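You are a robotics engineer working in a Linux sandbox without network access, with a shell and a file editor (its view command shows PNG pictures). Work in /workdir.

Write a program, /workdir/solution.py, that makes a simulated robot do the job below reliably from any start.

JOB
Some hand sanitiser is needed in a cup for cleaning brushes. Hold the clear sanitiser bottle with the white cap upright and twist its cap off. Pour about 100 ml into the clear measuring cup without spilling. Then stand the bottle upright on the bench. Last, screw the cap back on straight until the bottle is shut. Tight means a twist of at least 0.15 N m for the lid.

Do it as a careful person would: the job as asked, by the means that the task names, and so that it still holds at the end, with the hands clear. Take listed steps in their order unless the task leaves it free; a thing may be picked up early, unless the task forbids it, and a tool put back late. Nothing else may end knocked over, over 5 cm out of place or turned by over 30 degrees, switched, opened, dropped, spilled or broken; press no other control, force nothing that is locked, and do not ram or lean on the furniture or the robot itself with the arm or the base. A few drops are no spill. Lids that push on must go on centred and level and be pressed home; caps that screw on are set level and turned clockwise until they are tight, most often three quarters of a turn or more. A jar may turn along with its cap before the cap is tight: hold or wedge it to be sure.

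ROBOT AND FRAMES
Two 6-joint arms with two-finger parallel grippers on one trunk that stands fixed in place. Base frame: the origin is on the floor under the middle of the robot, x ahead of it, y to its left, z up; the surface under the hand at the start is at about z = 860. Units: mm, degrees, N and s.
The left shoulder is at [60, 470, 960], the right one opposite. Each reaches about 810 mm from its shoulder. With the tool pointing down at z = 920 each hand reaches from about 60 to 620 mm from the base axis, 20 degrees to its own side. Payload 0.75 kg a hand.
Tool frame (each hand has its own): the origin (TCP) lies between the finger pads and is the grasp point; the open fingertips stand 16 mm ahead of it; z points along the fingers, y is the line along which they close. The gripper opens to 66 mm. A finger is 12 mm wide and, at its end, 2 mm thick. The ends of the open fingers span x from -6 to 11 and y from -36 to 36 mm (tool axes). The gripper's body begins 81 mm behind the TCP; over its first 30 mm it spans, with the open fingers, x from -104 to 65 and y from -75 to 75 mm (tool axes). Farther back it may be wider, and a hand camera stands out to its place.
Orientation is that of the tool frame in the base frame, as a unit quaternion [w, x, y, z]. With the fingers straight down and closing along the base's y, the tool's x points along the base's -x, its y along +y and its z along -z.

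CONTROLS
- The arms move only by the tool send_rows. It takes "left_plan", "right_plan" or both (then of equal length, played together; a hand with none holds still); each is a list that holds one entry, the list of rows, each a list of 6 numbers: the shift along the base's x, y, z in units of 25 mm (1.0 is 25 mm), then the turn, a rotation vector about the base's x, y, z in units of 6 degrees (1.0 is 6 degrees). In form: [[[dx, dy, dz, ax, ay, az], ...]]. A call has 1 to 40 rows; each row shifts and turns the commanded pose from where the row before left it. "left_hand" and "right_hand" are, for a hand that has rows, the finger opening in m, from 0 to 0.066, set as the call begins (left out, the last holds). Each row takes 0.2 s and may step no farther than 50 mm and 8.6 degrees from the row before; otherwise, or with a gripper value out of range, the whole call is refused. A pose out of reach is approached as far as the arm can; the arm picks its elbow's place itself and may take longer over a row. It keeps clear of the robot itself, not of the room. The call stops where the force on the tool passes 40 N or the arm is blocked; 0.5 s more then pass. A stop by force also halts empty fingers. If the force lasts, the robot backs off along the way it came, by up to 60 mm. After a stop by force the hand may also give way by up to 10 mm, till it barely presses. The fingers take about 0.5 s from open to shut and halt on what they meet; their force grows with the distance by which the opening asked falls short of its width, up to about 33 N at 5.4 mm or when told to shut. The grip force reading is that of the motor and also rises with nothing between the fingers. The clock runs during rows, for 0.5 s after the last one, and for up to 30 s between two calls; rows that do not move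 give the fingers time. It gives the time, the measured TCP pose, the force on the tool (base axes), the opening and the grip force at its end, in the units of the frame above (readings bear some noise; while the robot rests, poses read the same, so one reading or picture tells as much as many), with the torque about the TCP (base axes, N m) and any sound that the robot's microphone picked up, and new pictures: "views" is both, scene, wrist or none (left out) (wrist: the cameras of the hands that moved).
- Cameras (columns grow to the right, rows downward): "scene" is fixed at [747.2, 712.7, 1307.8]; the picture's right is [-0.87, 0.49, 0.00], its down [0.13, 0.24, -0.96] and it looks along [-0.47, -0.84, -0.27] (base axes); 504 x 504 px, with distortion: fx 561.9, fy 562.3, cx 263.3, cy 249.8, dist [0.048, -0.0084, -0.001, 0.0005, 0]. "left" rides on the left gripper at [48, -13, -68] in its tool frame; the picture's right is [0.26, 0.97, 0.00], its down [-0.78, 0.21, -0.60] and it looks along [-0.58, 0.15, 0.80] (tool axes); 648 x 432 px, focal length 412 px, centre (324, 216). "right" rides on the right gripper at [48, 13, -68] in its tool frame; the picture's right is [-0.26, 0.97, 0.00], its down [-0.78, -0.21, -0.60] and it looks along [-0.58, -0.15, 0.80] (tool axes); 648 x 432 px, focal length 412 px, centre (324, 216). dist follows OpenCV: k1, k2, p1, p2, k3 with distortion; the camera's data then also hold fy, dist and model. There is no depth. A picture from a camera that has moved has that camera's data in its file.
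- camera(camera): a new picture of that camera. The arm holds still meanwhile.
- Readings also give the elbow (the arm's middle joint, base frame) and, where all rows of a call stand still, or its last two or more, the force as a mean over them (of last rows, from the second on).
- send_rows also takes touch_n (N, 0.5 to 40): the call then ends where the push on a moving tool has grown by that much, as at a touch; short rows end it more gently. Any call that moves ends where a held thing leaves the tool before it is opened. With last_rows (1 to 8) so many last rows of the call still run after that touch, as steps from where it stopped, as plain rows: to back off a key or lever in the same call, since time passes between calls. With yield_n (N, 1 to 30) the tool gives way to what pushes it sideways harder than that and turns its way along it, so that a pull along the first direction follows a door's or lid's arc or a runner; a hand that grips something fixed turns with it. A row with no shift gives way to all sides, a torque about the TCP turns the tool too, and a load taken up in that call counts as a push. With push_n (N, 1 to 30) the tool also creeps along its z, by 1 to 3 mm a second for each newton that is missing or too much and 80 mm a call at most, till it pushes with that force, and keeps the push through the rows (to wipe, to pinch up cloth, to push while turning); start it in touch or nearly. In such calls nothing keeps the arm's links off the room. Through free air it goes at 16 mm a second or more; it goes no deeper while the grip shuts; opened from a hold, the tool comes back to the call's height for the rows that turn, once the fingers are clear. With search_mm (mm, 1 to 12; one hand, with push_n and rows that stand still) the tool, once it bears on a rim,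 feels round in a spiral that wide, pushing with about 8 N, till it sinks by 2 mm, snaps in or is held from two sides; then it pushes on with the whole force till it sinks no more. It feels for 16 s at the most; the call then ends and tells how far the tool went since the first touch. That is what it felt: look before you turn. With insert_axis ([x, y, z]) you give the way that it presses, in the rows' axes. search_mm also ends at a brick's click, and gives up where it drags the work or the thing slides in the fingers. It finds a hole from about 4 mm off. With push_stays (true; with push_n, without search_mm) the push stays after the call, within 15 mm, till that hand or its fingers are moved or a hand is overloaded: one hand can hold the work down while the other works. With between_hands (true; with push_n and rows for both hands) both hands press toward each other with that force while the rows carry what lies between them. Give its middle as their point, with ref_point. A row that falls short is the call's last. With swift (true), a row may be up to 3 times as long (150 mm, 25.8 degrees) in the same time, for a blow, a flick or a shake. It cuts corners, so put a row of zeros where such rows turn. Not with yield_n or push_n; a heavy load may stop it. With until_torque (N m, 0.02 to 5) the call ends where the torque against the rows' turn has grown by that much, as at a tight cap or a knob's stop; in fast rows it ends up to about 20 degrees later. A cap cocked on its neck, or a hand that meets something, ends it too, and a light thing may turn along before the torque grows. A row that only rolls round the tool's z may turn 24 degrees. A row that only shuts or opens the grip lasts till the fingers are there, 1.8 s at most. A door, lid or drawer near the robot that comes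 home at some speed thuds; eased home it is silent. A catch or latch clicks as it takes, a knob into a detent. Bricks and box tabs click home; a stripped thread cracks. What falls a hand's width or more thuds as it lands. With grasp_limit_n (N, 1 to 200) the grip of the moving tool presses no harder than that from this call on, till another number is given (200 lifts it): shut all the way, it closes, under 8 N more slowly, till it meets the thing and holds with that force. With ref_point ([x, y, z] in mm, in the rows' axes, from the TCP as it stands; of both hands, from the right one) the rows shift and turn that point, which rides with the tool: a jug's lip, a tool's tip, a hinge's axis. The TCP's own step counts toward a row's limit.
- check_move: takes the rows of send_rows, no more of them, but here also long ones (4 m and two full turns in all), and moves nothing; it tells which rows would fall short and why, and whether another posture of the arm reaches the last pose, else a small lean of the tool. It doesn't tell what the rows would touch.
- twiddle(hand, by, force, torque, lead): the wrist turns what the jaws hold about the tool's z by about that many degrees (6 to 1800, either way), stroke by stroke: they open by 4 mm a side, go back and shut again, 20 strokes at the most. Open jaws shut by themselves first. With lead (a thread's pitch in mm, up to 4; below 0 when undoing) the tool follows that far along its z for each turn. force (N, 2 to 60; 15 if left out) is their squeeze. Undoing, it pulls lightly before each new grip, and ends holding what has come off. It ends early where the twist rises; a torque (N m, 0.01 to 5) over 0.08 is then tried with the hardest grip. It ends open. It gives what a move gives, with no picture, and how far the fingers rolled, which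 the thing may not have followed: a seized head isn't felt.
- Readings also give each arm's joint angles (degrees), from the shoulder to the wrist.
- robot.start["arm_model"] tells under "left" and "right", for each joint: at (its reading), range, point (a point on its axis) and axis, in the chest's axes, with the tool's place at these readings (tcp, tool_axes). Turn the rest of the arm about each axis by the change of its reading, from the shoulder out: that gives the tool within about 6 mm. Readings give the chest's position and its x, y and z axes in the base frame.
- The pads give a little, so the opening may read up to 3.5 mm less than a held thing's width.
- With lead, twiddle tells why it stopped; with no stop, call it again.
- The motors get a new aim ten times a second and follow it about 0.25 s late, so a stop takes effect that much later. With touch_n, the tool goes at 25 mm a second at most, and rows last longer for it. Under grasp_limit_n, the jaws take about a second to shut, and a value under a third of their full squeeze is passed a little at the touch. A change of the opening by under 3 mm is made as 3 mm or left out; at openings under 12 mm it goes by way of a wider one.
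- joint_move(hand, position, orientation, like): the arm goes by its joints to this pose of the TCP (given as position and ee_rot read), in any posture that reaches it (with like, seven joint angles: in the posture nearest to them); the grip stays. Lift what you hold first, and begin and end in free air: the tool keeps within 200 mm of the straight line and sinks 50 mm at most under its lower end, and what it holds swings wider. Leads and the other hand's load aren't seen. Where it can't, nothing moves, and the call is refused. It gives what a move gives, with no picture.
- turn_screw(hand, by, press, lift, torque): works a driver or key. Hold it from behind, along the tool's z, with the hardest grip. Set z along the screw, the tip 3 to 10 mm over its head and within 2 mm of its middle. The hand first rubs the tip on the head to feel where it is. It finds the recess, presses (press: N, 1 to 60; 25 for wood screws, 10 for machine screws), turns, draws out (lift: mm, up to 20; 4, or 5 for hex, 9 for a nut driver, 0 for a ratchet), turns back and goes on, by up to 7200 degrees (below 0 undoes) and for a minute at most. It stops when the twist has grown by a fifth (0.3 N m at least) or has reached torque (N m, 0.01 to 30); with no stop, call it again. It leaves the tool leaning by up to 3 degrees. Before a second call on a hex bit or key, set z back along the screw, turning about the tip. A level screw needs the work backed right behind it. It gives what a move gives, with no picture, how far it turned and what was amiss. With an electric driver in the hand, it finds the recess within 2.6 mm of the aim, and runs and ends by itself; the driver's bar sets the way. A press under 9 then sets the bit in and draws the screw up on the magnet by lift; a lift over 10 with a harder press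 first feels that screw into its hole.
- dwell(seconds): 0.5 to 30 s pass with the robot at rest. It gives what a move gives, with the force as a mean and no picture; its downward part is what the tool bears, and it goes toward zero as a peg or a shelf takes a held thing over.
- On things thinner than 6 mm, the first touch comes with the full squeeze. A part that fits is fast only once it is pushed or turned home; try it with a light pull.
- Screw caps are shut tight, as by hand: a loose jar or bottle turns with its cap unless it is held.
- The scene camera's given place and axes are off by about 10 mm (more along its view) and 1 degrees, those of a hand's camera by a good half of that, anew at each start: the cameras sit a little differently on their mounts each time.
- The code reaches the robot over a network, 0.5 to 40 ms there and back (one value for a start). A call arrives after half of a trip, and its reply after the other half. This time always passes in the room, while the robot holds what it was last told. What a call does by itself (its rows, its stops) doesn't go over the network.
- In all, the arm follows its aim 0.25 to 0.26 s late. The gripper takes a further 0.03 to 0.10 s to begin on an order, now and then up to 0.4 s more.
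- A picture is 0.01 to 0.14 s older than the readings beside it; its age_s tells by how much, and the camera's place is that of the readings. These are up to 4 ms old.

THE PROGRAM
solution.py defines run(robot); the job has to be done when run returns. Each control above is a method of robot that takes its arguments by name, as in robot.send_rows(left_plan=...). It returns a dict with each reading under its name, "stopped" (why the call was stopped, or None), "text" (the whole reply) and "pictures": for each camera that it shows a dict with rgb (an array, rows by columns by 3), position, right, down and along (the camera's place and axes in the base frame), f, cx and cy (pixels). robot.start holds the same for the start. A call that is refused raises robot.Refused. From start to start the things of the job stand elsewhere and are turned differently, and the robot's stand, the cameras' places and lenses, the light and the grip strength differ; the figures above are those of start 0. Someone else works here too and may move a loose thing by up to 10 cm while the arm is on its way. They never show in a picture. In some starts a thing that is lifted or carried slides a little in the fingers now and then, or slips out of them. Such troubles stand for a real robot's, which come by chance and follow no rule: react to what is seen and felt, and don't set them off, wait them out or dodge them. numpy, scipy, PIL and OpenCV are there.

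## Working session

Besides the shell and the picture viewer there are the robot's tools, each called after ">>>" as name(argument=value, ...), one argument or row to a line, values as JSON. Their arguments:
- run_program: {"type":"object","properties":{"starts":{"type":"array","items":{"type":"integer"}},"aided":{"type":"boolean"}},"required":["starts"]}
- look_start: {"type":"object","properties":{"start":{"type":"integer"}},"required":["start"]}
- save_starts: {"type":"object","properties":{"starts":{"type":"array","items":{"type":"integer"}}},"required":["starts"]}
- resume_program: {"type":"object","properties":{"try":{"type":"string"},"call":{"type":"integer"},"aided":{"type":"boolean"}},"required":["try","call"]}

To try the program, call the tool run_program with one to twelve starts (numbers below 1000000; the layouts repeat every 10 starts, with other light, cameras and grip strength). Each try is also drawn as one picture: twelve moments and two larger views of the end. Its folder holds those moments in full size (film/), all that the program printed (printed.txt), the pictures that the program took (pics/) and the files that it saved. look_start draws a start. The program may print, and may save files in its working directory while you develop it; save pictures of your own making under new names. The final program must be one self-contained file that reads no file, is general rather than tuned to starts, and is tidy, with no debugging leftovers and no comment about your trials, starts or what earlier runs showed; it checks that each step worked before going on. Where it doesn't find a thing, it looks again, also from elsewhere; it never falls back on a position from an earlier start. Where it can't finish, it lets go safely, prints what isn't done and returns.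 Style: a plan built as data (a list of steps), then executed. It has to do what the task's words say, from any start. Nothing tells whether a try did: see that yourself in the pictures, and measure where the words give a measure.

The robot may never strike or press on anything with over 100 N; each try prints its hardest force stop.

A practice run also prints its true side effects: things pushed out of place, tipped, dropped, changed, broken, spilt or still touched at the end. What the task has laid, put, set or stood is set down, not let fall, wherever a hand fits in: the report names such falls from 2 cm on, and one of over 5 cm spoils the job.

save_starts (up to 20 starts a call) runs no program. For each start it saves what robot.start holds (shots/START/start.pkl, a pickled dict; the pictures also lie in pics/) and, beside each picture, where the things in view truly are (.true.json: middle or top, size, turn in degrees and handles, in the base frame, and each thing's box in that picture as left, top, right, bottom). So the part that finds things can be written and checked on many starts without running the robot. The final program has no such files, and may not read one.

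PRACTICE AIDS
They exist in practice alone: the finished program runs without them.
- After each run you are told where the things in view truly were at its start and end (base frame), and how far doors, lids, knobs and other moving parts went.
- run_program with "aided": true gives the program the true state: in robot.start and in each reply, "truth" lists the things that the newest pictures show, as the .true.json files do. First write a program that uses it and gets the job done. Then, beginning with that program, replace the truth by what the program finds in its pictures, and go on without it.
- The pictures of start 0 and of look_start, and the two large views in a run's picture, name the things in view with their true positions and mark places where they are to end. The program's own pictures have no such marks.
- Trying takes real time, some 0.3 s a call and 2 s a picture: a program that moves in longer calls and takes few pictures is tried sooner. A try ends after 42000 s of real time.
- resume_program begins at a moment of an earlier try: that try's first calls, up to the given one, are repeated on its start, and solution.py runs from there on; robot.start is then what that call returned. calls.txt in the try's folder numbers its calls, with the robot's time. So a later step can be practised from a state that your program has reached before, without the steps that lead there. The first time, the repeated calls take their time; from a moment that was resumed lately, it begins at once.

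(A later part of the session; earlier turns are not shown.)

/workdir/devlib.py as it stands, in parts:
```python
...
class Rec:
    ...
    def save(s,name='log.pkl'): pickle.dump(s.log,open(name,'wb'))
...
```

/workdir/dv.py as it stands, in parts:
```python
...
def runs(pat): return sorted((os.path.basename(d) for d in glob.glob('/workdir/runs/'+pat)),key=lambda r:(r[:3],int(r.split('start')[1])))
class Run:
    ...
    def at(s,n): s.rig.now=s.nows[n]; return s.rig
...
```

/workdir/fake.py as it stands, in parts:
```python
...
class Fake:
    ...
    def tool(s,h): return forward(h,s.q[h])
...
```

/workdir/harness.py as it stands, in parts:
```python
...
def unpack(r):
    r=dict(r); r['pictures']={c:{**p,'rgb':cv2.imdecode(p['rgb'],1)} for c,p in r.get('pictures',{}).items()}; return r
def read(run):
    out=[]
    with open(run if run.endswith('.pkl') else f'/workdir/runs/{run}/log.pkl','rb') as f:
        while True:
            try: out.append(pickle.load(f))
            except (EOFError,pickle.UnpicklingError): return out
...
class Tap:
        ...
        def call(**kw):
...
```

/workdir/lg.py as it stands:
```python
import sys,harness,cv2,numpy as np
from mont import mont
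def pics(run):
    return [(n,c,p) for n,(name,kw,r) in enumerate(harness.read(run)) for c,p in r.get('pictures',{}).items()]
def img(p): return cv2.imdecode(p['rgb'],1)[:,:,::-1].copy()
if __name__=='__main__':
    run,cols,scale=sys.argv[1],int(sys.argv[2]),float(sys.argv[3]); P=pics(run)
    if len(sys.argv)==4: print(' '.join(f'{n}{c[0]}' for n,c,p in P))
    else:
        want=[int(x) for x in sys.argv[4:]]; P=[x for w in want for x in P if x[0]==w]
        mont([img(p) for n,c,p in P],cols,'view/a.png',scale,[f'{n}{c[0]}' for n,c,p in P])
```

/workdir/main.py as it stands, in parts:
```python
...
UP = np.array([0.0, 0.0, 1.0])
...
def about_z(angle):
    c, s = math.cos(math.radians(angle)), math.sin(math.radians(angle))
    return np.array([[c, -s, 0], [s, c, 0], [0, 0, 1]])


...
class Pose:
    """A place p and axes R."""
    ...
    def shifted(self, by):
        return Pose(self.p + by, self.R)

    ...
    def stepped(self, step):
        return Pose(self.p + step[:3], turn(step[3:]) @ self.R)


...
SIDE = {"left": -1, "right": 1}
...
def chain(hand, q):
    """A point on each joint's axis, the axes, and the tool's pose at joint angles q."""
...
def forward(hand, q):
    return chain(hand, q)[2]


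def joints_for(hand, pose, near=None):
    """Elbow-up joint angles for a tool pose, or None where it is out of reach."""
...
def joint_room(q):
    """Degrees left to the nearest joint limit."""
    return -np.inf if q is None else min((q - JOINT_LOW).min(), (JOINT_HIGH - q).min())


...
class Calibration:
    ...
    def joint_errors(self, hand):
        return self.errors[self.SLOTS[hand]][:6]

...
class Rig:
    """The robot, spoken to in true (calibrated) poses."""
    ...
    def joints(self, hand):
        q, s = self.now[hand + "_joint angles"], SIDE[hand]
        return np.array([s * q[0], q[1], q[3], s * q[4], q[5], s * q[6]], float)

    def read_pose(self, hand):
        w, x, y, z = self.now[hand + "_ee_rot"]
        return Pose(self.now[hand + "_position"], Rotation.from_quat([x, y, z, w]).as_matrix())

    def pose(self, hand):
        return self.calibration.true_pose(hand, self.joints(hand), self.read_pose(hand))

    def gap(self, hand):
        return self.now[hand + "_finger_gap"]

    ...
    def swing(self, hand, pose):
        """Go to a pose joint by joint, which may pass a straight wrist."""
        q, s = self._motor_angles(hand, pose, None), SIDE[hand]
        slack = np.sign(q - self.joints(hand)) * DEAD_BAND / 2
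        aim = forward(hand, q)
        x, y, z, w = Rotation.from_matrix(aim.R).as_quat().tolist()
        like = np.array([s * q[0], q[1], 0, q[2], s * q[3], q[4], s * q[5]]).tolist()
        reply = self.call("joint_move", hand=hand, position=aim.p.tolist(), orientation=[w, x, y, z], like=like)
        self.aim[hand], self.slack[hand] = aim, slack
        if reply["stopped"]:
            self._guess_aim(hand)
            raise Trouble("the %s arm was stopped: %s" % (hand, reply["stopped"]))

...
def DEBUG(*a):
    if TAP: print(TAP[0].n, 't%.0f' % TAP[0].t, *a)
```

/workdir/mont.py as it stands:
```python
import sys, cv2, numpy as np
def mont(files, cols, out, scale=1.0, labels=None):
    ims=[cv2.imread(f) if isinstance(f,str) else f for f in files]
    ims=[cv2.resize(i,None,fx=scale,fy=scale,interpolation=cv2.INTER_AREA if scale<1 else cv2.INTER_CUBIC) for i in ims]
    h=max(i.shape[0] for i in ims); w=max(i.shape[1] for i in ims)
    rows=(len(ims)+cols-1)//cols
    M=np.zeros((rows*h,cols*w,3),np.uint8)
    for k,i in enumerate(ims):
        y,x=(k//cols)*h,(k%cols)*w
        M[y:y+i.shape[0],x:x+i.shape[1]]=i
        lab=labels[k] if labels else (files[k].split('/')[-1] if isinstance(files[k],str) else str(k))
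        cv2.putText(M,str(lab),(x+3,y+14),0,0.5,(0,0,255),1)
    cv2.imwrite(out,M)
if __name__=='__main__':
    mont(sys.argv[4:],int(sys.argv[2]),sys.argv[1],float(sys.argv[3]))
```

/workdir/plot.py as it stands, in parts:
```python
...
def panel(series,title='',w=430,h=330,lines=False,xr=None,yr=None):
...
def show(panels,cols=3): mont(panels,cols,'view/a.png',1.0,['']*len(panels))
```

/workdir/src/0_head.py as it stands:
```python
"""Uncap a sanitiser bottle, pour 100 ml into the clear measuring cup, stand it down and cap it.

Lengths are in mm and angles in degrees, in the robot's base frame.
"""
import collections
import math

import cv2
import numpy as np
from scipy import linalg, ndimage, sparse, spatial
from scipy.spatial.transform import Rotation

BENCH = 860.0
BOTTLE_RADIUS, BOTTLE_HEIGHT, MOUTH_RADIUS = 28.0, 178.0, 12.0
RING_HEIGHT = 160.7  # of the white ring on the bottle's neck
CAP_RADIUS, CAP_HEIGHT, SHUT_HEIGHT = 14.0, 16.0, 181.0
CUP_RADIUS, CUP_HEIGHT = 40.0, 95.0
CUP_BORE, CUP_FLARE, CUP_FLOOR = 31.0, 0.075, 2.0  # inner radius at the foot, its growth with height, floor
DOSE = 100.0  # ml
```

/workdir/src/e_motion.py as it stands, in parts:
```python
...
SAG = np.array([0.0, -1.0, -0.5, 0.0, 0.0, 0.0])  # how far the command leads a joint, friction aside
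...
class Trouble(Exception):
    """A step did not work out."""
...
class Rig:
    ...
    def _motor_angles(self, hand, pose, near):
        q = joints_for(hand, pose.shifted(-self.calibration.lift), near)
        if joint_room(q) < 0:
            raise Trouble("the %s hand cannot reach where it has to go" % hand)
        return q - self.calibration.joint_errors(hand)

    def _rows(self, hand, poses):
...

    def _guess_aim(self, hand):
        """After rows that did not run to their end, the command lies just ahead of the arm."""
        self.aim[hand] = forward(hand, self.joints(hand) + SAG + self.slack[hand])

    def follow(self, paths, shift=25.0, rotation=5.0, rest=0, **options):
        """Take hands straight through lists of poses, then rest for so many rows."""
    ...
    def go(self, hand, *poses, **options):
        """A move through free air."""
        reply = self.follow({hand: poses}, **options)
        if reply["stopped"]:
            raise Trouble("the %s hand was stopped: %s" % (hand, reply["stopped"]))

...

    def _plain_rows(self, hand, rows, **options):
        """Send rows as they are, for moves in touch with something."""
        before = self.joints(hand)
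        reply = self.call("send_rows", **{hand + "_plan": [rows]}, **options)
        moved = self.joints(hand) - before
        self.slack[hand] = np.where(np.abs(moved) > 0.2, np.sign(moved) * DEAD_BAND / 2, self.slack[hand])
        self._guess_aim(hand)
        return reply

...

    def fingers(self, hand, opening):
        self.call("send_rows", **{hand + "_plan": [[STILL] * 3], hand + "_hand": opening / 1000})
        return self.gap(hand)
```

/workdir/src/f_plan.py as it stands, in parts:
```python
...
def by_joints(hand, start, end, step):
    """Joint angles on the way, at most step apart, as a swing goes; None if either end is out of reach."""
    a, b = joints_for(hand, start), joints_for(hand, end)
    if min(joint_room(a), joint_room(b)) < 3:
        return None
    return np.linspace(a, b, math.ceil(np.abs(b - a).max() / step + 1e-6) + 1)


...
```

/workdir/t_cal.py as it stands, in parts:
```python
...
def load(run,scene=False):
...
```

```bash
cd /workdir && for s in 21 24; do echo == $s; cut -c1-220 runs/009_start$s/out.txt | sed 's/  */ /g' | grep -v 'STEP let' | head -70; done
```

```text
== 21
0 t0 STEP find the bottle and the cup
18 t24 cal [-0.8 0.5 -0. 1.1 -1.8 2.9 1.3 -1.5 -2.2 -0.1 0.2 0.4 0.5 0.5 -0.1 -2.3 -0.6 1.2 2.1 2.1 -9.9 0.7 0.1 0.1] [0. 0. 2.6]
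18 t24 locate ['SHUT_BOTTLE'] 0.77 [557.7 -89. 859.2] [ 77.7 -89. -0.8]
18 t24 locate ['CUP'] 0.62 [567. 47.4 859.7] [87. 47.4 -0.3]
18 t24 STEP share the work between the hands
18 t24 hands right [330. 100. 860.] 64.6538240580533
20 t34 STEP take the bottle
24 t37 locate ['SHUT_BOTTLE'] 0.87 [559.6 -87.3 857.1] [ 1.9 1.7 -2.9]
29 t45 locate ['CAP_FROM_BELOW'] 0.74 [556.4 -88. 858.9] [-3.2 -0.6 -1.1]
31 t47 locate ['CAP_FROM_BELOW'] 0.77 [556.7 -87.5 859.2] [ 0.4 0.5 -0.8]
32 t49 settle right [-1.4 2.2 0.6 -0.1 -0.1 0.2]
33 t50 settle right [ 0.3 -1.9 1.1 0.3 0. 0. ]
35 t51 held 0.77 [99.3 0.2 2.3 -1.6]
35 t51 STEP stand the bottle where both hands reach it
37 t52 held 0.77 [99. 0.4 2.4 -1.5]
39 t56 held 0.77 [98.3 0.7 2.1 -1.7]
40 t58 settle right [-1.2 1.2 -0.4 -0.2 -0.3 0.2]
41 t58 held 0.77 [98.7 0.8 2.2 -1.6]
42 t60 press right -28.989604271478356 -12.4 [-6.5, -12.9, 8.4]
44 t62 locate ['RING_FROM_BELOW'] 0.77 [334. 100.1 859.4] [ 2.1 -2.1 -0.6]
45 t63 settle right [ 2.1 0.7 10.6 0.7 -0.1 -0.1]
46 t64 settle right [-1. 0.7 1.8 0.6 0.2 -0.1]
48 t66 held 0.74 [96.9 0.6 0.5 -0.4]
48 t66 STEP twist the cap off
52 t71 locate ['CAP_TOP'] 0.87 [ 334.5 99.2 1043.3] [ 1.3 -1.5 2.3]
53 t72 settle left [ 0.7 -0.4 1.7 -0.1 -0. 0.2]
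56 t82 press left 12 7.8 [-2.2, 3.6, -8.5]
57 t84 press left -10.811872688322637 -0.9 [12.8, -13.2, 8.5]
 [61 send_rows t=95.3] stopped in row 23 (left hand): the held thing left the tool; the commanded pose is now the measured one
62 t97 press left 12 7.8 [-9.9, 12.4, -9.6]
63 t98 press left -10.79629730247325 -2.0 [4.5, -5.8, 7.1]
68 t112 press left 12 9.2 [-5.6, 9.6, -9.1]
70 t113 locate ['RING_FROM_ABOVE'] 0.27 [340.8 78.4 859.2] [ 6.8 -21.6 -0.8]
70 t113 locate ['RING_FROM_ABOVE'] 0.20 [317.9 109.8 859. ] [-16.1 9.7 -1. ]
70 t113 locate ['RING_FROM_ABOVE'] 0.04 [358.4 109.3 859.9] [24.4 9.2 -0.1]
70 t113 locate ['RING_FROM_ABOVE'] 0.02 [314. 80.8 859.3] [-20.1 -19.3 -0.7]
Trying to twist the cap off: the cap is not seen to have left the neck.
70 t113 STEP twist the cap off
74 t121 locate ['CAP_TOP'] 0.87 [ 332. 61.8 1043.8] [ -1.2 -38.8 2.8]
Trying to twist the cap off: the cap is not where it was.
74 t121 STEP twist the cap off
79 t125 locate ['CAP_TOP'] 0.85 [ 331.4 61.1 1042.4] [ -1.8 -39.6 1.4]
Trying to twist the cap off: the cap is not where it was.
 [83 send_rows t=132.4] heard: thud
Not done: twist the cap off; lay the cap down; bring the cup into view; pour 100 ml; stand the bottle on the bench; screw the cap on; take the hands away.
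real 948 s cpu 10 s calls 86
== 24
0 t0 STEP find the bottle and the cup
18 t24 cal [-0.5 0.6 0. 1.7 0.1 -0.1 -0.3 1.9 -0.3 0.1 0.1 0.1 -0.8 -0. 0.3 3. -0.8 -0.8 -2.4 0.7 1.9 0.4 0. 0.3] [0. 0. 2.2]
18 t24 locate ['SHUT_BOTTLE'] 0.62 [ 370.1 -108.1 859.5] [-109.9 -108.1 -0.5]
18 t24 locate ['CUP'] 0.62 [523.1 0.3 859.9] [43.1 0.3 -0.1]
18 t24 STEP share the work between the hands
18 t24 hands left [ 360. -110. 860.] -62.65012421993013
20 t34 STEP take the bottle
24 t37 locate ['SHUT_BOTTLE'] 0.87 [ 373.1 -115. 859. ] [ 3. -7. -1.]
28 t44 locate ['CAP_FROM_BELOW'] 0.80 [ 368.7 -109.5 861.7] [-4.3 5.6 1.7]
30 t45 locate ['CAP_FROM_BELOW'] 0.85 [ 368.8 -109.2 861.6] [0.1 0.3 1.6]
31 t47 settle left [-1.4 -1.6 1.2 0.1 -0.1 -0.2]
32 t48 settle left [-0.4 1.5 0.5 -0.5 -0. 0. ]
34 t50 held 0.73 [97.2 -1.1 1.3 0. ]
34 t50 STEP stand the bottle where both hands reach it
36 t51 held 0.72 [97.1 -1.2 1.4 0. ]
38 t52 held 0.70 [97.1 -0.4 1.2 -0.7]
39 t54 settle left [ 0.6 -0.2 -10.6 0.8 0.4 0.1]
40 t55 settle left [ 1. 0.2 1. 0. -0. -0. ]
41 t55 held 0.70 [98.6 -2.1 1.4 0.2]
42 t57 press left -26.617939576789013 -10.5 [-0.4, 1.2, 7.9]
44 t59 locate ['RING_FROM_BELOW'] 0.72 [ 358.2 -110.1 860.9] [-3.1 5.2 0.9]
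45 t60 settle left [ 0.2 1.1 4.4 -0.5 -0.2 0.3]
46 t61 settle left [-0.5 -0.2 5.6 -0.3 -0.6 -0.3]
47 t62 settle left [ 0.3 0.1 2.8 -0.2 0.2 0.3]
49 t63 held 0.69 [94.5 0.8 1.6 0.3]
49 t63 STEP twist the cap off
53 t69 locate ['CAP_TOP'] 0.87 [ 359.2 -107.6 1041. ] [ 1.4 3.5 -0. ]
54 t70 settle right [ 0.5 -0.5 -2.8 -0. 0. 0. ]
55 t71 settle right [-0.1 0.2 1.3 0. -0.1 -0.2]
58 t82 press right 12 7.5 [-5.5, -7.7, -8.5]
59 t83 press right -10.538329591526463 -1.8 [12.0, 14.2, 8.8]
64 t98 press right 12 9.6 [-8.7, -10.6, -9.6]
66 t99 locate ['RING_FROM_ABOVE'] 0.59 [ 359.8 -109.2 860.3] [1.6 1. 0.3]
66 t99 held 0.77 [ 5.9 -1.3 2.2 1.3]
66 t99 STEP lay the cap down
68 t103 held 0.70 [ 6.1 -1.5 2. 1.4]
68 t103 settle right [ 0.1 0. 0.2 -0.5 1.5 -0. ]
69 t107 press right -41.603668464109546 -15.3 [3.5, 1.5, 6.4]
Trying to lay the cap down: the cap does not come down on the bench.
69 t107 STEP lay the cap down
71 t109 held 0.78 [ 6. -1.6 2.7 1.4]
71 t109 settle right [ 0.1 0. 0.2 -0.8 1.5 -0. ]
72 t113 press right -42.88130118774552 -6.2 [2.5, 1.4, 7.2]
Trying to lay the cap down: the cap does not come down on the bench.
72 t113 STEP lay the cap down
74 t115 held 0.74 [ 6.2 -1.3 1.8 1.9]
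74 t115 settle right [ 0.1 0. 0.3 -0.7 2.3 0. ]
75 t116 settle right [ 1.2 0.8 4.9 0.2 -0.5 0.2]
76 t120 press right -40.72031428523712 -14.3 [2.1, 2.3, 6.0]
Trying to lay the cap down: the cap does not come down on the bench.
78 t121 held 0.82 [95.2 4. 0.3 -0.3]
80 t122 held 0.82 [95.1 3.8 -0.1 -0.1]
81 t123 settle left [ -1. -0.4 -13.9 0.4 0.4 0.3]
82 t124 settle left [ 1.5 -0.2 0.1 0.4 0.2 0.2]
83 t124 held 0.82 [95. 4.1 0.3 -0.4]
84 t127 press left -28.960584306456667 -11.4 [-3.4, 6.7, 8.4]
87 t131 held 0.78 [ 5.8 -1.6 2.7 1.3]
87 t131 settle right [ 0.1 0. 0.2 -1. 1.6 0. ]
88 t135 press right -45.30903506146808 -7.8 [1.6, 1.3, 6.3]
Trying to let go safely: the cap does not come down on the bench.
90 t137 held 0.72 [ 5.9 -1.5 1.8 1.1]
90 t137 settle right [ 0. 0. 0.2 -0.6 1.5 0. ]
91 t141 press right -47.44025217971637 -10.2 [2.0, 1.2, 5.3]
Trying to let go safely: the cap does not come down on the bench.
Not done: lay the cap down; bring the cup into view; pour 100 ml; stand the bottle on the bench; screw the cap on; take the hands away.
real 1014 s cpu 13 s calls 96
```

```bash
cd /workdir && python3 - <<'E'
import harness,numpy as np
for s in (22,26,27,20):
    r=harness.read(f'009_start{s}')[0][2]; print(s,r['left_joint angles'],r['right_joint angles'],r['left_position'],r['right_position'])
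E
ls runs/009_start21 runs/009_start21/film; python3 lg.py 009_start21 4 0.5; python3 lg.py 009_start21 3 0.7 44 48 52 70 74 79
```

```text
22 [60.4, 27.3, 0.0, 30.2, 0.1, 123.3, 60.4] [49.7, 7.1, 0.0, 61.2, 0.0, 112.3, 49.7] [277.5, 86.8, 1160.3] [301.5, -185.6, 1161.7]
26 [49.4, 5.6, 0.0, 63.1, 0.0, 111.8, 49.4] [60.6, 29.2, 0.0, 26.7, 0.0, 124.8, 60.4] [298.6, 192.0, 1161.9] [278.1, -83.0, 1161.3]
27 [60.6, 29.7, 0.0, 26.0, 0.0, 125.1, 60.5] [59.4, 9.4, 0.0, 58.1, 0.2, 113.2, 59.4] [278.4, 82.1, 1160.3] [254.1, -140.5, 1161.5]
20 [49.4, 5.8, 0.0, 62.8, 0.0, 112.0, 49.3] [0.0, -19.2, 0.0, 90.8, -0.1, 108.9, -0.2] [298.5, 191.2, 1162.2] [300.6, -470.3, 1157.8]
runs/009_start21:
calls.txt
film
film.png
log.pkl
main_copy.py
out.txt
pics
printed.txt
solution.py

runs/009_start21/film:
00_0s.png
01_12s.png
02_24s.png
03_32s.png
04_45s.png
05_56s.png
06_70s.png
07_89s.png
08_102s.png
09_110s.png
10_126s.png
11_137s.png
0s 0r 0l 2l 3r 5l 6r 8l 9r 11l 12r 14l 15r 17l 18r 24r 29r 31r 35r 37r 39r 41r 44r 48r 52l 70l 74l 79l
```

View /workdir/view/a.png

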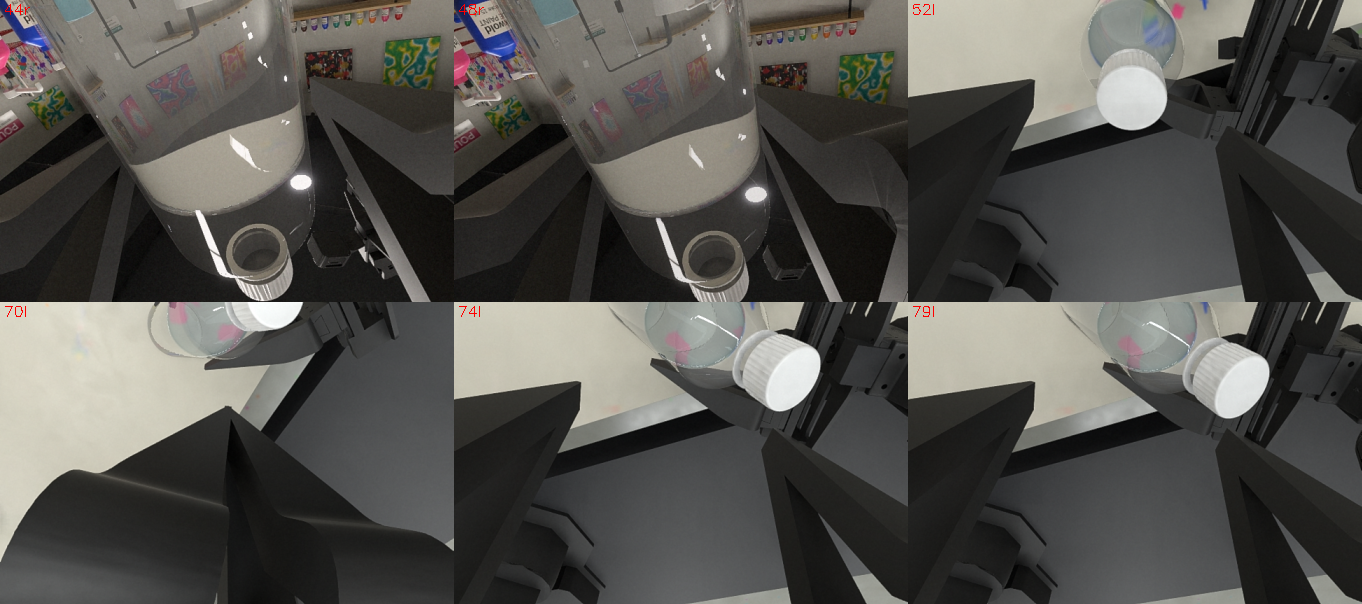

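View /workdir/runs/009_start21/film.png

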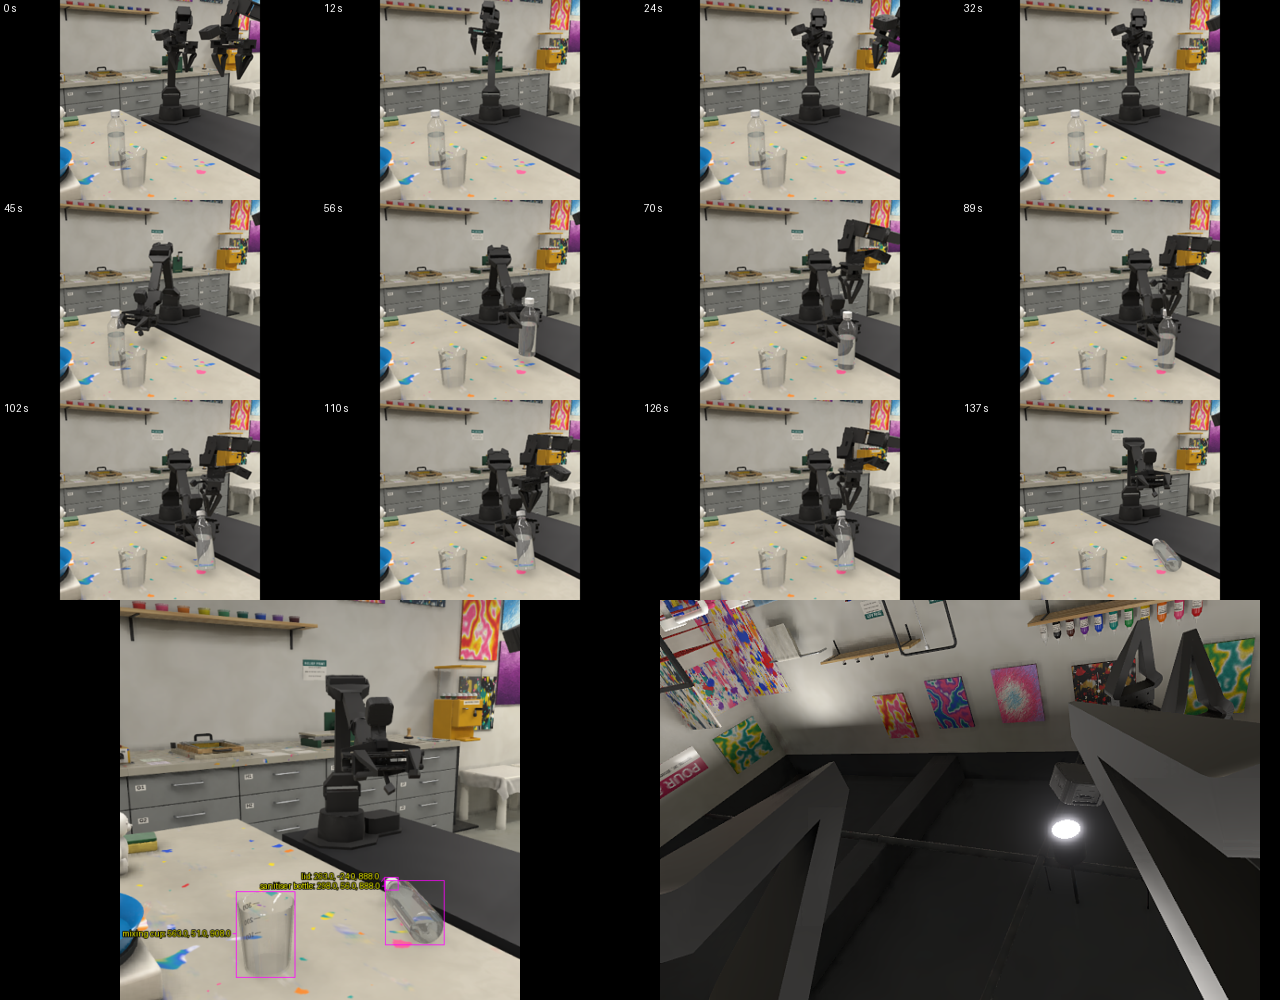

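```bash
cd /workdir && cat > tr.py <<'E'
"""tr.py RUN first last: calibrated poses per call"""
import sys
from dv import *
R=Run(sys.argv[1])
for n in range(int(sys.argv[2]),min(int(sys.argv[3])+1,len(R.L))):
    name,kw,r=R.L[n]
    if name=='camera' : print(n,'camera',kw['camera']); continue
    rig=R.at(n); hs=[h for h in SIDE if h+'_plan' in kw or kw.get('hand')==h]
    opts={k:v for k,v in kw.items() if not k.endswith('_plan') and k not in('position','orientation','like','hand')}
    tot=[(np.sum(kw[h+'_plan'][0],0)*[25,25,25,6,6,6],len(kw[h+'_plan'][0])) for h in hs if h+'_plan' in kw]
    s=f'{n} t{r.get("t",0):.1f} {hs[0][0] if hs else name}'+(' %s x%d'%(np.array2string(tot[0][0],precision=0),tot[0][1]) if tot else ' swing')+(' '+str(opts) if opts else '')
    for h in SIDE: s+=f' | {h[0]} {rig.pose(h).p} q5 {rig.joints(h)[5]:.0f} g{rig.gap(h):.1f}'+(f' F{np.array(rig.now[h+"_wrist_force"]).round(0)}' if h in hs else '')
    print(' '.join(s.split()).replace('. ',' ').replace("'",''))
E
python3 tr.py 009_start21 38 69; python3 tr.py 009_start24 53 72
```

```text
38 t56.3 r [-223 190 -4 -1 0 28.] x17 | l [ 278.1 333 1192.8] q5 -0 g66.1 | r [ 329.5 98.8 1003.8] q5 -1 g50.5 F[ -7 -15 0.]
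39 camera right
40 t57.6 r [ 7 1 -30 0 -0 -0.] x3 | l [ 278 333 1192.9] q5 -0 g66.1 | r [333.8 99.5 972.9] q5 -0 g50.5 F[ -8 -14 4.]
41 camera right
42 t60.3 r [0 0 0 0 0 0.] x10 {push_n: 3, insert_axis: [0, 0, -1]} | l [ 277.9 333.1 1193 ] q5 -0 g66.1 | r [334.4 100.4 960.5] q5 -0 g50.5 F[ -6 -13 8.]
43 t62.4 r [0 0 0 0 0 0.] x3 {right_hand: 0.066} | l [ 277.8 333.2 1193.2] q5 -0 g66.1 | r [334.5 100.4 960.2] q5 -0 g66.1 F[-1 -2 -1.]
44 camera right
45 t63.2 r [-5 -2 11 -1 0 0.] x1 | l [ 277.8 333.2 1193.2] q5 -0 g66.1 | r [331.9 99.4 949.6] q5 -1 g66.1 F[ 8 13 -9.]
46 t64.3 r [ 6 1 17 1 -0 -0.] x3 | l [ 277.8 333.2 1193.3] q5 -0 g66.1 | r [334.9 99.5 958.4] q5 -1 g66.1 F[ -2 -1 -10.]
47 t65.6 r [0 0 0 0 0 0.] x3 {right_hand: 0.0} | l [ 277.7 333.3 1193.3] q5 -0 g66.1 | r [334.9 99.8 959.2] q5 -0 g50.9 F[-1 -0 -2.]
48 camera right
49 t66.9 l [0 0 0 0 0 0.] x3 {left_hand: 0.066} | l [ 277.8 333.3 1193.5] q5 -0 g66.1 F[ 3 -2 1.] | r [335.2 99.7 959.8] q5 -0 g50.9
50 t69.7 l swing | l [ 333.5 103.3 1094.4] q5 157 g66.1 F[-12 16 -9.] | r [335.6 99.8 960.9] q5 -0 g50.9
51 t70.8 l [-4 2 -7 -2 -1 -0.] x3 | l [ 333.7 99.6 1075.7] q5 157 g66.1 F[ 14 -19 10.] | r [335.7 99.9 961.4] q5 -0 g50.9
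52 camera left
53 t72.4 l [ 1 -1 -29 -0 -0 0.] x5 | l [ 333 100.1 1044.7] q5 157 g66.1 F[ 14 -19 7.] | r [336 100 961.8] q5 -0 g50.9
54 t74.1 l [0 0 0 0 0 0.] x3 {left_hand: 0.0} | l [ 333.1 100.2 1044.9] q5 157 g26.2 F[ 9 -13 4.] | r [336 100.1 962.2] q5 -0 g50.9
55 t81.0 l [ 0 0 4 -0 10 317.] x32 | l [ 332.5 101.3 1048.9] q5 -160 g26.2 F[ 9 -10 2.] | r [335.1 100.2 963.4] q5 -0 g50.9
56 t82.3 l [0 0 0 0 0 0.] x4 {push_n: 3, insert_axis: [0, 0, 1]} | l [ 332.2 101.6 1056.7] q5 -160 g26.2 F[-2 4 -8.] | r [335.1 100.3 963.7] q5 -0 g50.9
57 t83.6 l [0 0 0 0 0 0.] x4 {push_n: 2, insert_axis: [0, 0, -1]} | l [ 332.6 101 1055.9] q5 -160 g26.2 F[ 13 -13 8.] | r [335.9 100.2 964 ] q5 -1 g50.9
58 t84.9 l [0 0 0 0 0 0.] x3 {left_hand: 0.048} | l [ 331.9 100.9 1053.6] q5 -160 g48.3 F[ 12 -14 7.] | r [336.1 100.2 964.2] q5 -1 g50.9
59 t88.6 l [ 0 0 0 2 -10 -320.] x15 | l [ 330.4 100.2 1052.6] q5 160 g48.3 F[ 1 -3 -2.] | r [336.4 100.2 965 ] q5 -1 g50.9
60 t89.9 l [0 0 0 0 0 0.] x3 {left_hand: 0.0} | l [ 330.9 100.5 1052.7] q5 160 g26.2 F[ 11 -15 7.] | r [336.8 100 965.2] q5 -1 g50.9
61 t95.3 l [ 0 0 4 -1 10 320.] x32 | l [ 325.3 99 1056.1] q5 -59 g0.0 F[-7 9 -7.] | r [343.5 96.7 965.7] q5 0 g50.2
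62 t96.6 l [0 0 0 0 0 0.] x4 {push_n: 3, insert_axis: [0, 0, 1]} | l [ 324.5 100.1 1063.9] q5 -59 g0.0 F[-10 12 -10.] | r [343.5 96.7 965.5] q5 0 g50.2
63 t97.9 l [0 0 0 0 0 0.] x4 {push_n: 2, insert_axis: [0, 0, -1]} | l [ 325.2 99.1 1061.9] q5 -59 g0.0 F[ 4 -6 7.] | r [343.5 96.7 965.3] q5 0 g50.2
64 t99.4 l [0 0 0 0 0 0.] x3 {left_hand: 0.048} | l [ 325.5 98.9 1061.5] q5 -59 g47.9 F[ 3 -6 6.] | r [343.5 96.6 965 ] q5 0 g50.2
65 t101.9 l [ 0 0 0 -2 -7 -219.] x10 | l [ 326.3 97.2 1051.9] q5 160 g47.9 F[ 11 -15 5.] | r [343.1 96.5 964.2] q5 -0 g49.8
66 t103.2 l [0 0 0 0 0 0.] x3 {left_hand: 0.0} | l [ 325.6 97.4 1051.3] q5 160 g0.0 F[ 12 -16 6.] | r [343.1 96.5 964 ] q5 -0 g49.8
67 t110.3 l [ 0 0 4 4 15 320.] x33 | l [ 325.8 98.3 1055.8] q5 -160 g0.0 F[-3 6 -8.] | r [343.4 96.6 963.4] q5 -0 g49.8
68 t111.6 l [0 0 0 0 0 0.] x4 {push_n: 3, insert_axis: [0, 0, 1]} | l [ 325.8 98.4 1065 ] q5 -160 g0.0 F[-6 10 -9.] | r [343.5 96.6 963.3] q5 -0 g49.8
69 t113.3 l [ 2 -2 26 1 1 -0.] x6 | l [ 326.6 97.4 1098.3] q5 -160 g0.0 F[-13 18 -13.] | r [343.5 96.6 963.2] q5 -0 g49.8
53 camera right
54 t70.4 r [ 2 3 -32 0 -0 0.] x5 | l [ 357.9 -109 958.2] q5 0 g51.1 | r [ 358.4 -107.9 1046.7] q5 161 g65.9 F[14 17 9.]
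55 t71.3 r [ 2 -2 -3 -0 0 -0.] x2 | l [ 357.9 -109 958.4] q5 0 g51.1 | r [ 359 -108.6 1042.7] q5 161 g65.9 F[14 19 7.]
56 t72.8 r [0 0 0 0 0 0.] x3 {right_hand: 0.0} | l [ 358 -108.9 958.7] q5 0 g51.1 | r [ 358.9 -108.7 1041.3] q5 161 g26.3 F[13 16 7.]
57 t80.3 r [ 0 0 4 -20 2 320.] x33 | l [ 357.8 -108.5 959.6] q5 0 g51.1 | r [ 358.9 -109.3 1046.5] q5 -160 g26.3 F[ 9 11 4.]
58 t81.6 r [0 0 0 0 0 0.] x4 {push_n: 3, insert_axis: [0, 0, 1]} | l [ 357.7 -108.5 959.7] q5 1 g51.1 | r [ 358.5 -110.1 1054.1] q5 -160 g26.3 F[-6 -8 -8.]
59 t83.0 r [0 0 0 0 0 0.] x4 {push_n: 2, insert_axis: [0, 0, -1]} | l [ 357.7 -108.5 959.9] q5 1 g51.1 | r [ 359 -109.4 1052.3] q5 -160 g26.3 F[12 14 9.]
60 t84.3 r [0 0 0 0 0 0.] x3 {right_hand: 0.048} | l [ 357.7 -108.5 960 ] q5 1 g51.1 | r [ 359.2 -109.4 1051.1] q5 -160 g48.2 F[11 15 8.]
61 t87.8 r [ 0 0 0 20 -1 -319.] x15 | l [ 357.8 -108.5 960.6] q5 1 g51.1 | r [ 358.9 -110.5 1048.9] q5 159 g48.2 F[-6 -6 -9.]
62 t89.2 r [0 0 0 0 0 0.] x3 {right_hand: 0.0} | l [ 357.8 -108.4 960.9] q5 1 g51.1 | r [ 358.9 -110.5 1049.2] q5 160 g26.3 F[-1 -0 0.]
63 t96.1 r [ 0 0 4 -20 3 319.] x32 | l [ 362.2 -105.9 961.8] q5 0 g50.8 | r [ 359.3 -112 1054.1] q5 -159 g26.3 F[-4 -5 -6.]
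64 t97.5 r [0 0 0 0 0 0.] x4 {push_n: 3, insert_axis: [0, 0, 1]} | l [ 359.5 -107.4 961.9] q5 0 g50.8 | r [ 359.7 -111.6 1063.7] q5 -160 g26.3 F[ -9 -11 -10.]
65 t99.2 r [ 1 2 24 -1 1 -0.] x6 | l [ 359.4 -107.5 962.1] q5 0 g50.8 | r [ 360 -110.5 1094.2] q5 -160 g26.3 F[-14 -19 -14.]
66 camera right
67 t103.4 r [ 31 -147 -196 0 1 -16.] x16 | l [ 358.9 -107.6 962.4] q5 0 g50.4 | r [ 390.5 -258.4 903.5] q5 -159 g26.3 F[3 0 6.]
68 camera right
69 t107.0 r [0 0 0 0 0 0.] x14 {push_n: 3, insert_axis: [0, 0, -1]} | l [ 358.7 -107.7 962.8] q5 0 g50.4 | r [ 390.6 -258.3 888.3] q5 -159 g26.3 F[4 2 6.]
70 t109.2 r [-117 3 29 1 -2 13.] x7 | l [ 358.6 -107.9 963.3] q5 0 g50.4 | r [ 268.2 -257.8 905.6] q5 -158 g26.3 F[ -0 -2 -10.]
71 camera right
72 t112.9 r [0 0 0 0 0 0.] x15 {push_n: 3, insert_axis: [0, 0, -1]} | l [ 358.4 -107.9 963.6] q5 0 g50.4 | r [ 271.5 -254.4 899.4] q5 -158 g26.3 F[2 1 7.]
```

```bash
cd /workdir && cat > t23.py <<'E'
"""regress command lead on joint torques"""
from dv import *
from plot import *
import inspect
D=[]
for ri,name in enumerate(['009_start20','009_start21','009_start24']+runs('008_start1?')+runs('007_*')):
    L=harness.read(name); rig=Rig(type('R',(),{'start':harness.unpack(L[0][2])})); aim={h:None for h in SIDE}
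    for n,(c,kw,r) in enumerate(L):
        if 'left_position' not in r: continue
        q0={h:rig.joints(h) for h in SIDE}; rig.now=r
        for h in SIDE:
            if c=='joint_move' and kw['hand']==h:
                w,x,y,z=kw['orientation']; aim[h]=Pose(kw['position'],Rotation.from_quat([x,y,z,w]).as_matrix())
            elif h+'_plan' in kw:
                if aim[h] is not None:
                    for row in kw[h+'_plan'][0]: aim[h]=aim[h].stepped(np.array(row)*[25,25,25,6,6,6])
                if r['stopped'] or 'short by' in r['text'] or 'push_n' in kw: aim[h]=None
            elif kw.get('hand')==h: aim[h]=None
            if aim[h] is None: continue
            q=rig.joints(h); qc=joints_for(h,aim[h],q); q2=joints_for(h,rig.read_pose(h),q)
            if qc is None or q2 is None: continue
            P,A,T=chain(h,q); F,M=np.array(r[h+'_wrist_force']),np.array(r[h+'_wrist_torque'])
            tau=np.cross(A,(T.p-P)/1000)@F+A@M
            D.append(np.r_[ri,SIDE[h],n,rig.gap(h),qc-q2,tau,q-q0[h],q])
D=np.array(D); np.save('t23.npy',D); print(D.shape)
E
python3 t23.py; cat plot.py
```

```text
(714, 28)
import cv2,numpy as np
from mont import mont
COL=[(200,0,0),(0,0,220),(0,150,0),(160,0,160),(0,140,200),(120,120,0),(0,0,0),(100,100,255),(255,120,100),(80,200,80)]
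def panel(series,title='',w=430,h=330,lines=False,xr=None,yr=None):
    im=np.full((h,w,3),255,np.uint8); X=np.concatenate([np.ravel(s[0]) for s in series]); Y=np.concatenate([np.ravel(s[1]) for s in series])
    x0,x1=xr or (np.nanmin(X),np.nanmax(X)+1e-9); y0,y1=yr or (np.nanmin(Y),np.nanmax(Y)+1e-9)
    fx=lambda x:int(45+(x-x0)/(x1-x0)*(w-55)); fy=lambda y:int(h-20-(y-y0)/(y1-y0)*(h-40))
    for lo,hi,ax in((x0,x1,0),(y0,y1,1)):
        st=10**np.floor(np.log10((hi-lo)/2)); st*= 1 if (hi-lo)/st<8 else 2 if (hi-lo)/st<16 else 5
        for t in np.arange(np.ceil(lo/st),np.floor(hi/st)+1)*st:
            if ax==0: cv2.line(im,(fx(t),20),(fx(t),h-20),(220,)*3); cv2.putText(im,'%g'%round(t,6),(fx(t)-10,h-5),0,0.38,(0,0,0))
            else: cv2.line(im,(45,fy(t)),(w-10,fy(t)),(220,)*3); cv2.putText(im,'%g'%round(t,6),(2,fy(t)+4),0,0.38,(0,0,0))
    for k,(x,y) in enumerate(series):
        P=[(fx(a),fy(b)) for a,b in zip(x,y) if np.isfinite(b)]
        for p in P: cv2.circle(im,p,1 if lines else 2,COL[k%10],-1)
        if lines and P: cv2.polylines(im,[np.int32(P)],False,COL[k%10])
    cv2.putText(im,title,(50,14),0,0.5,(0,0,0)); return im
def show(panels,cols=3): mont(panels,cols,'view/a.png',1.0,['']*len(panels))
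```

```bash
cd /workdir && cat > t24.py <<'E'
from plot import *
D=np.load('t23.npy'); lead,tau,dq,q=D[:,4:10],D[:,10:16],D[:,16:22],D[:,22:28]
ps=[]
for j in range(6):
    ps.append(panel([(tau[m,j],lead[m,j]) for m in [D[:,0]%10==k for k in range(10)]],f'lead vs tau joint {j}',yr=(-4,3) if j<3 else (-2,2)))
    m=np.abs(lead[:,j])<4; A=np.c_[tau[:,j],np.ones(len(D))]; c=np.linalg.lstsq(A[m],lead[m,j],rcond=None)[0]; print(j,c.round(3),np.std((lead[:,j]-A@c)[m]).round(2))
for j in (0,1,2): ps.append(panel([(np.clip(dq[m,j],-8,8),tau[m,j]) for m in [D[:,0]%10==k for k in range(10)]],f'tau vs dq joint {j}'))
show(ps)
E
python3 t24.py
```

```text
0 [-0.087  0.024] 0.17
1 [-0.199 -1.039] 0.68
2 [-0.12  -0.388] 0.4
3 [-0.169 -0.012] 0.25
4 [ 0.046 -0.032] 0.35
5 [-1.761 -0.048] 0.26
```

View /workdir/view/a.png

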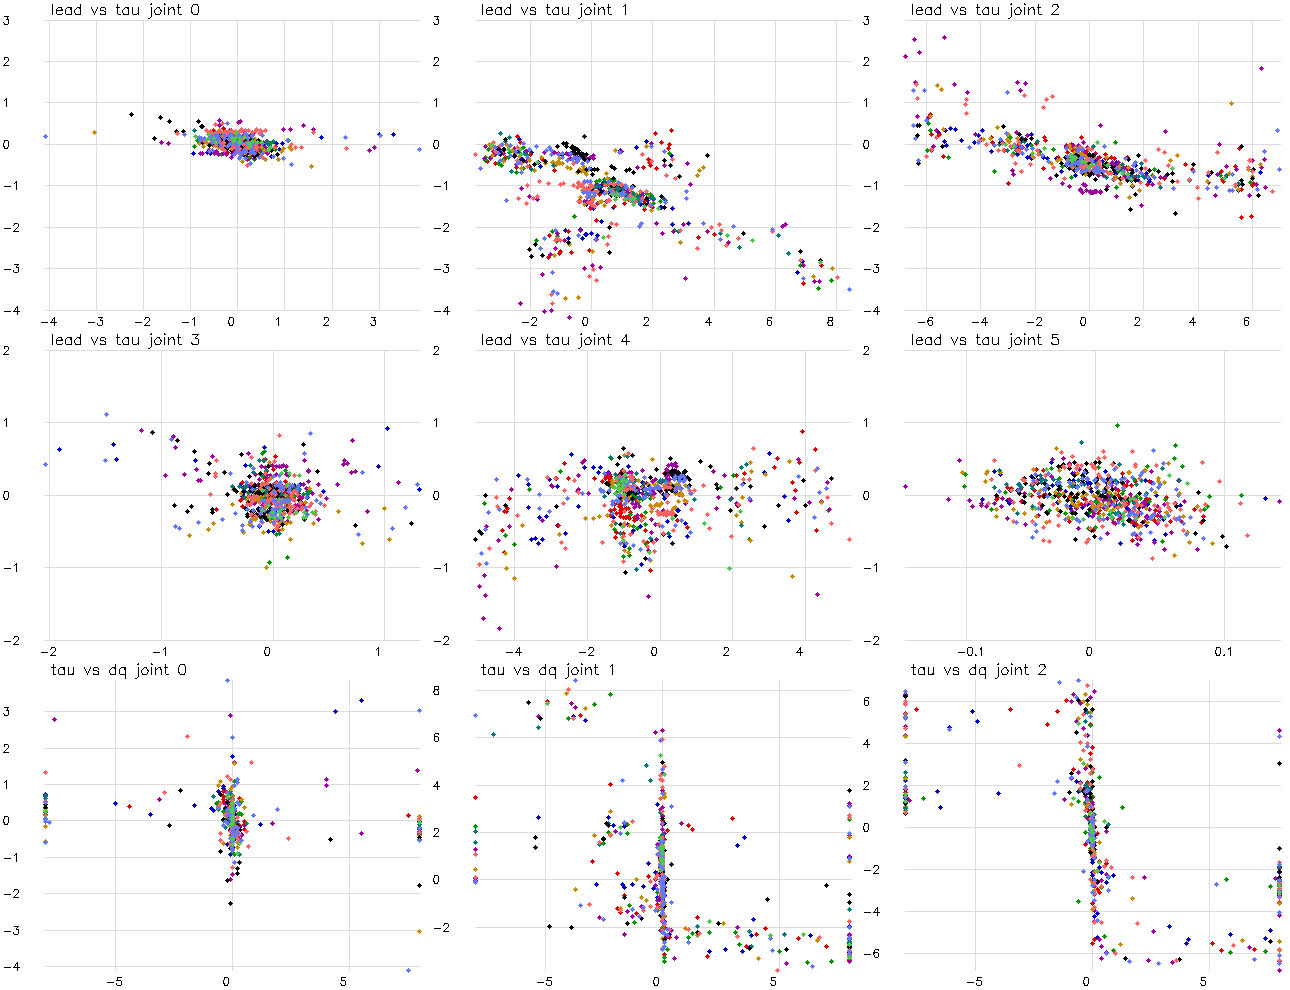

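```bash
cd /workdir && mkdir -p bak && cp -r src bak/src_009 && python3 - <<'E'
s=open('src/e_motion.py').read()
a=s.index("    def _plain_rows"); b=s.index("    def fingers")
s=s[:a]+'''    def lower(self, hand, floor, keep=0.0):
        """Sink till something, expected at about that height, bears the tool. Returns how far above it that was.

        The command is left keep mm deeper, so that the soft arm goes on pressing lightly.
        """
        height, lag = self.pose(hand).p[2] - floor, 0.0
        while lag < 20 and height > -10:
            step = min(max(height, 0) + 5, 26 - lag)
            self.go(hand, self.pose(hand).shifted(-UP * step), shift=5, rest=1)
            sunk = height + floor - self.pose(hand).p[2]
            height, lag = height - sunk, step - sunk + lag * (sunk < 1.5)
            DEBUG('lower', hand, '%.1f %.1f -> %.1f lag %.1f' % (step, sunk, height, lag), self.now[hand + '_wrist_force'])  #D
            if sunk < 1.5 and height < 3:
                break
        self.aim[hand] = self.aim[hand].shifted(UP * (lag - keep))
        self.call("send_rows", **{hand + "_plan": [[[0.0, 0.0, float(lag - keep) / 25, 0.0, 0.0, 0.0]]]})
        return height

    def screw(self, hand, to, pace, **options):
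        """Roll the last joint to an angle, by pace degrees a row, rising or sinking with the cap's thread."""
        start, by = self.pose(hand), to - self.joints(hand)[5]
        angles = np.linspace(0, by, math.ceil(abs(by) / pace + 1e-6) + 1)[1:]
        poses = [Pose(start.p - UP * THREAD_PITCH * a / 360, start.R @ about_z(a)) for a in angles]
        return self.follow({hand: poses}, rotation=pace + 1, **options)

'''+s[b:]
s=s.replace('''        if joint_room(q) < 0:
            raise Trouble("the %s hand cannot reach where it has to go" % hand)
        return q - self.calibration.joint_errors(hand)
''','''        if joint_room(q) < -5:
            raise Trouble("the %s hand cannot reach where it has to go" % hand)
        return q - self.calibration.joint_errors(hand)
''')
s=s.replace('''    def _guess_aim(self, hand):
        """After rows that did not run to their end, the command lies just ahead of the arm."""
        self.aim[hand] = forward(hand, self.joints(hand) + SAG + self.slack[hand])
''','''    def _forget_aim(self, hand):
        """After a move that did not run to its end, the command lies where the arm is."""
        self.aim[hand], self.slack[hand] = self.read_pose(hand), -SAG
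''').replace('_guess_aim','_forget_aim')
open('src/e_motion.py','w').write(s)
s=open('src/0_head.py').read()
s=s.replace("CUP_RADIUS, CUP_HEIGHT =","THREAD_PITCH = 6.0\nSEATED = 4.5  # how much higher than shut the cap sits before its thread takes\nCUP_RADIUS, CUP_HEIGHT =")
open('src/0_head.py','w').write(s)
s=open('src/f_plan.py').read()
s=s.replace('''as a swing goes; None if either end is out of reach."""''','''as a swing goes; None if it is out of reach."""''').replace("if min(joint_room(a), joint_room(b)) < 3:","if a is None or joint_room(b) < 3:")
open('src/f_plan.py','w').write(s)
E
grep -n "joint_room\|JOINT_" src/*.py | head -20; python3 - <<'E'
import harness
r=harness.read('009_start22')[0][2]
print([ (j.get('range')) for j in (r['arm_model']['left']['joints'] if isinstance(r['arm_model']['left'],dict) and 'joints' in r['arm_model']['left'] else [])] or str(r['arm_model']['left'])[:800])
E
```

```text
src/a_geometry.py:100:JOINT_LOW = np.array([-175, -104, 2, -175, -105, -175])
src/a_geometry.py:101:JOINT_HIGH = np.array([175, 70, 178, 175, 126, 175])
src/a_geometry.py:141:def joint_room(q):
src/a_geometry.py:143:    return -np.inf if q is None else min((q - JOINT_LOW).min(), (JOINT_HIGH - q).min())
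src/e_motion.py:72:        if joint_room(q) < -5:
src/f_plan.py:37:        if joint_room(q) < 6 or q[2] < 28 or abs(q[4]) < 14 or way and np.abs(q - way[-1]).max() > 50:
src/f_plan.py:241:    if a is None or joint_room(b) < 3:
{'at': [60.41, 27.32, 0.0, 30.19, 0.09, 123.3, 60.35], 'range': [[-175.0, 175.0], [-104.0, 70.0], [0.0, 0.0], [2.0, 178.0], [-175.0, 175.0], [-105.0, 126.0], [-175.0, 175.0]], 'point': [[60.0, 470.0, -48.1], [60.0, 470.0, 0.0], [60.0, 470.0, 0.0], [154.1, 304.3, 239.2], [237.4, 157.5, 346.6], [279.0, 84.2, 400.3], [278.2, 85.4, 295.6]], 'axis': [[0.0, 0.0, -1.0], [0.8696, 0.4937, 0.0], [0.0, 0.0, 0.0], [0.8696, 0.4937, 0.0], [-0.4165, 0.7335, -0.5371], [0.87, 0.493, -0.0014], [0.0082, -0.0117, 0.9999]], 'slides': [False, False, False, False, False, False, False], 'tcp': [277.5, 86.5, 200.6], 'tool_axes': [[-1.0, 0.0011, 0.0074], [0.0012, 0.9999, 0.0117], [-0.0074, 0.0117, -0.9999]]}
```

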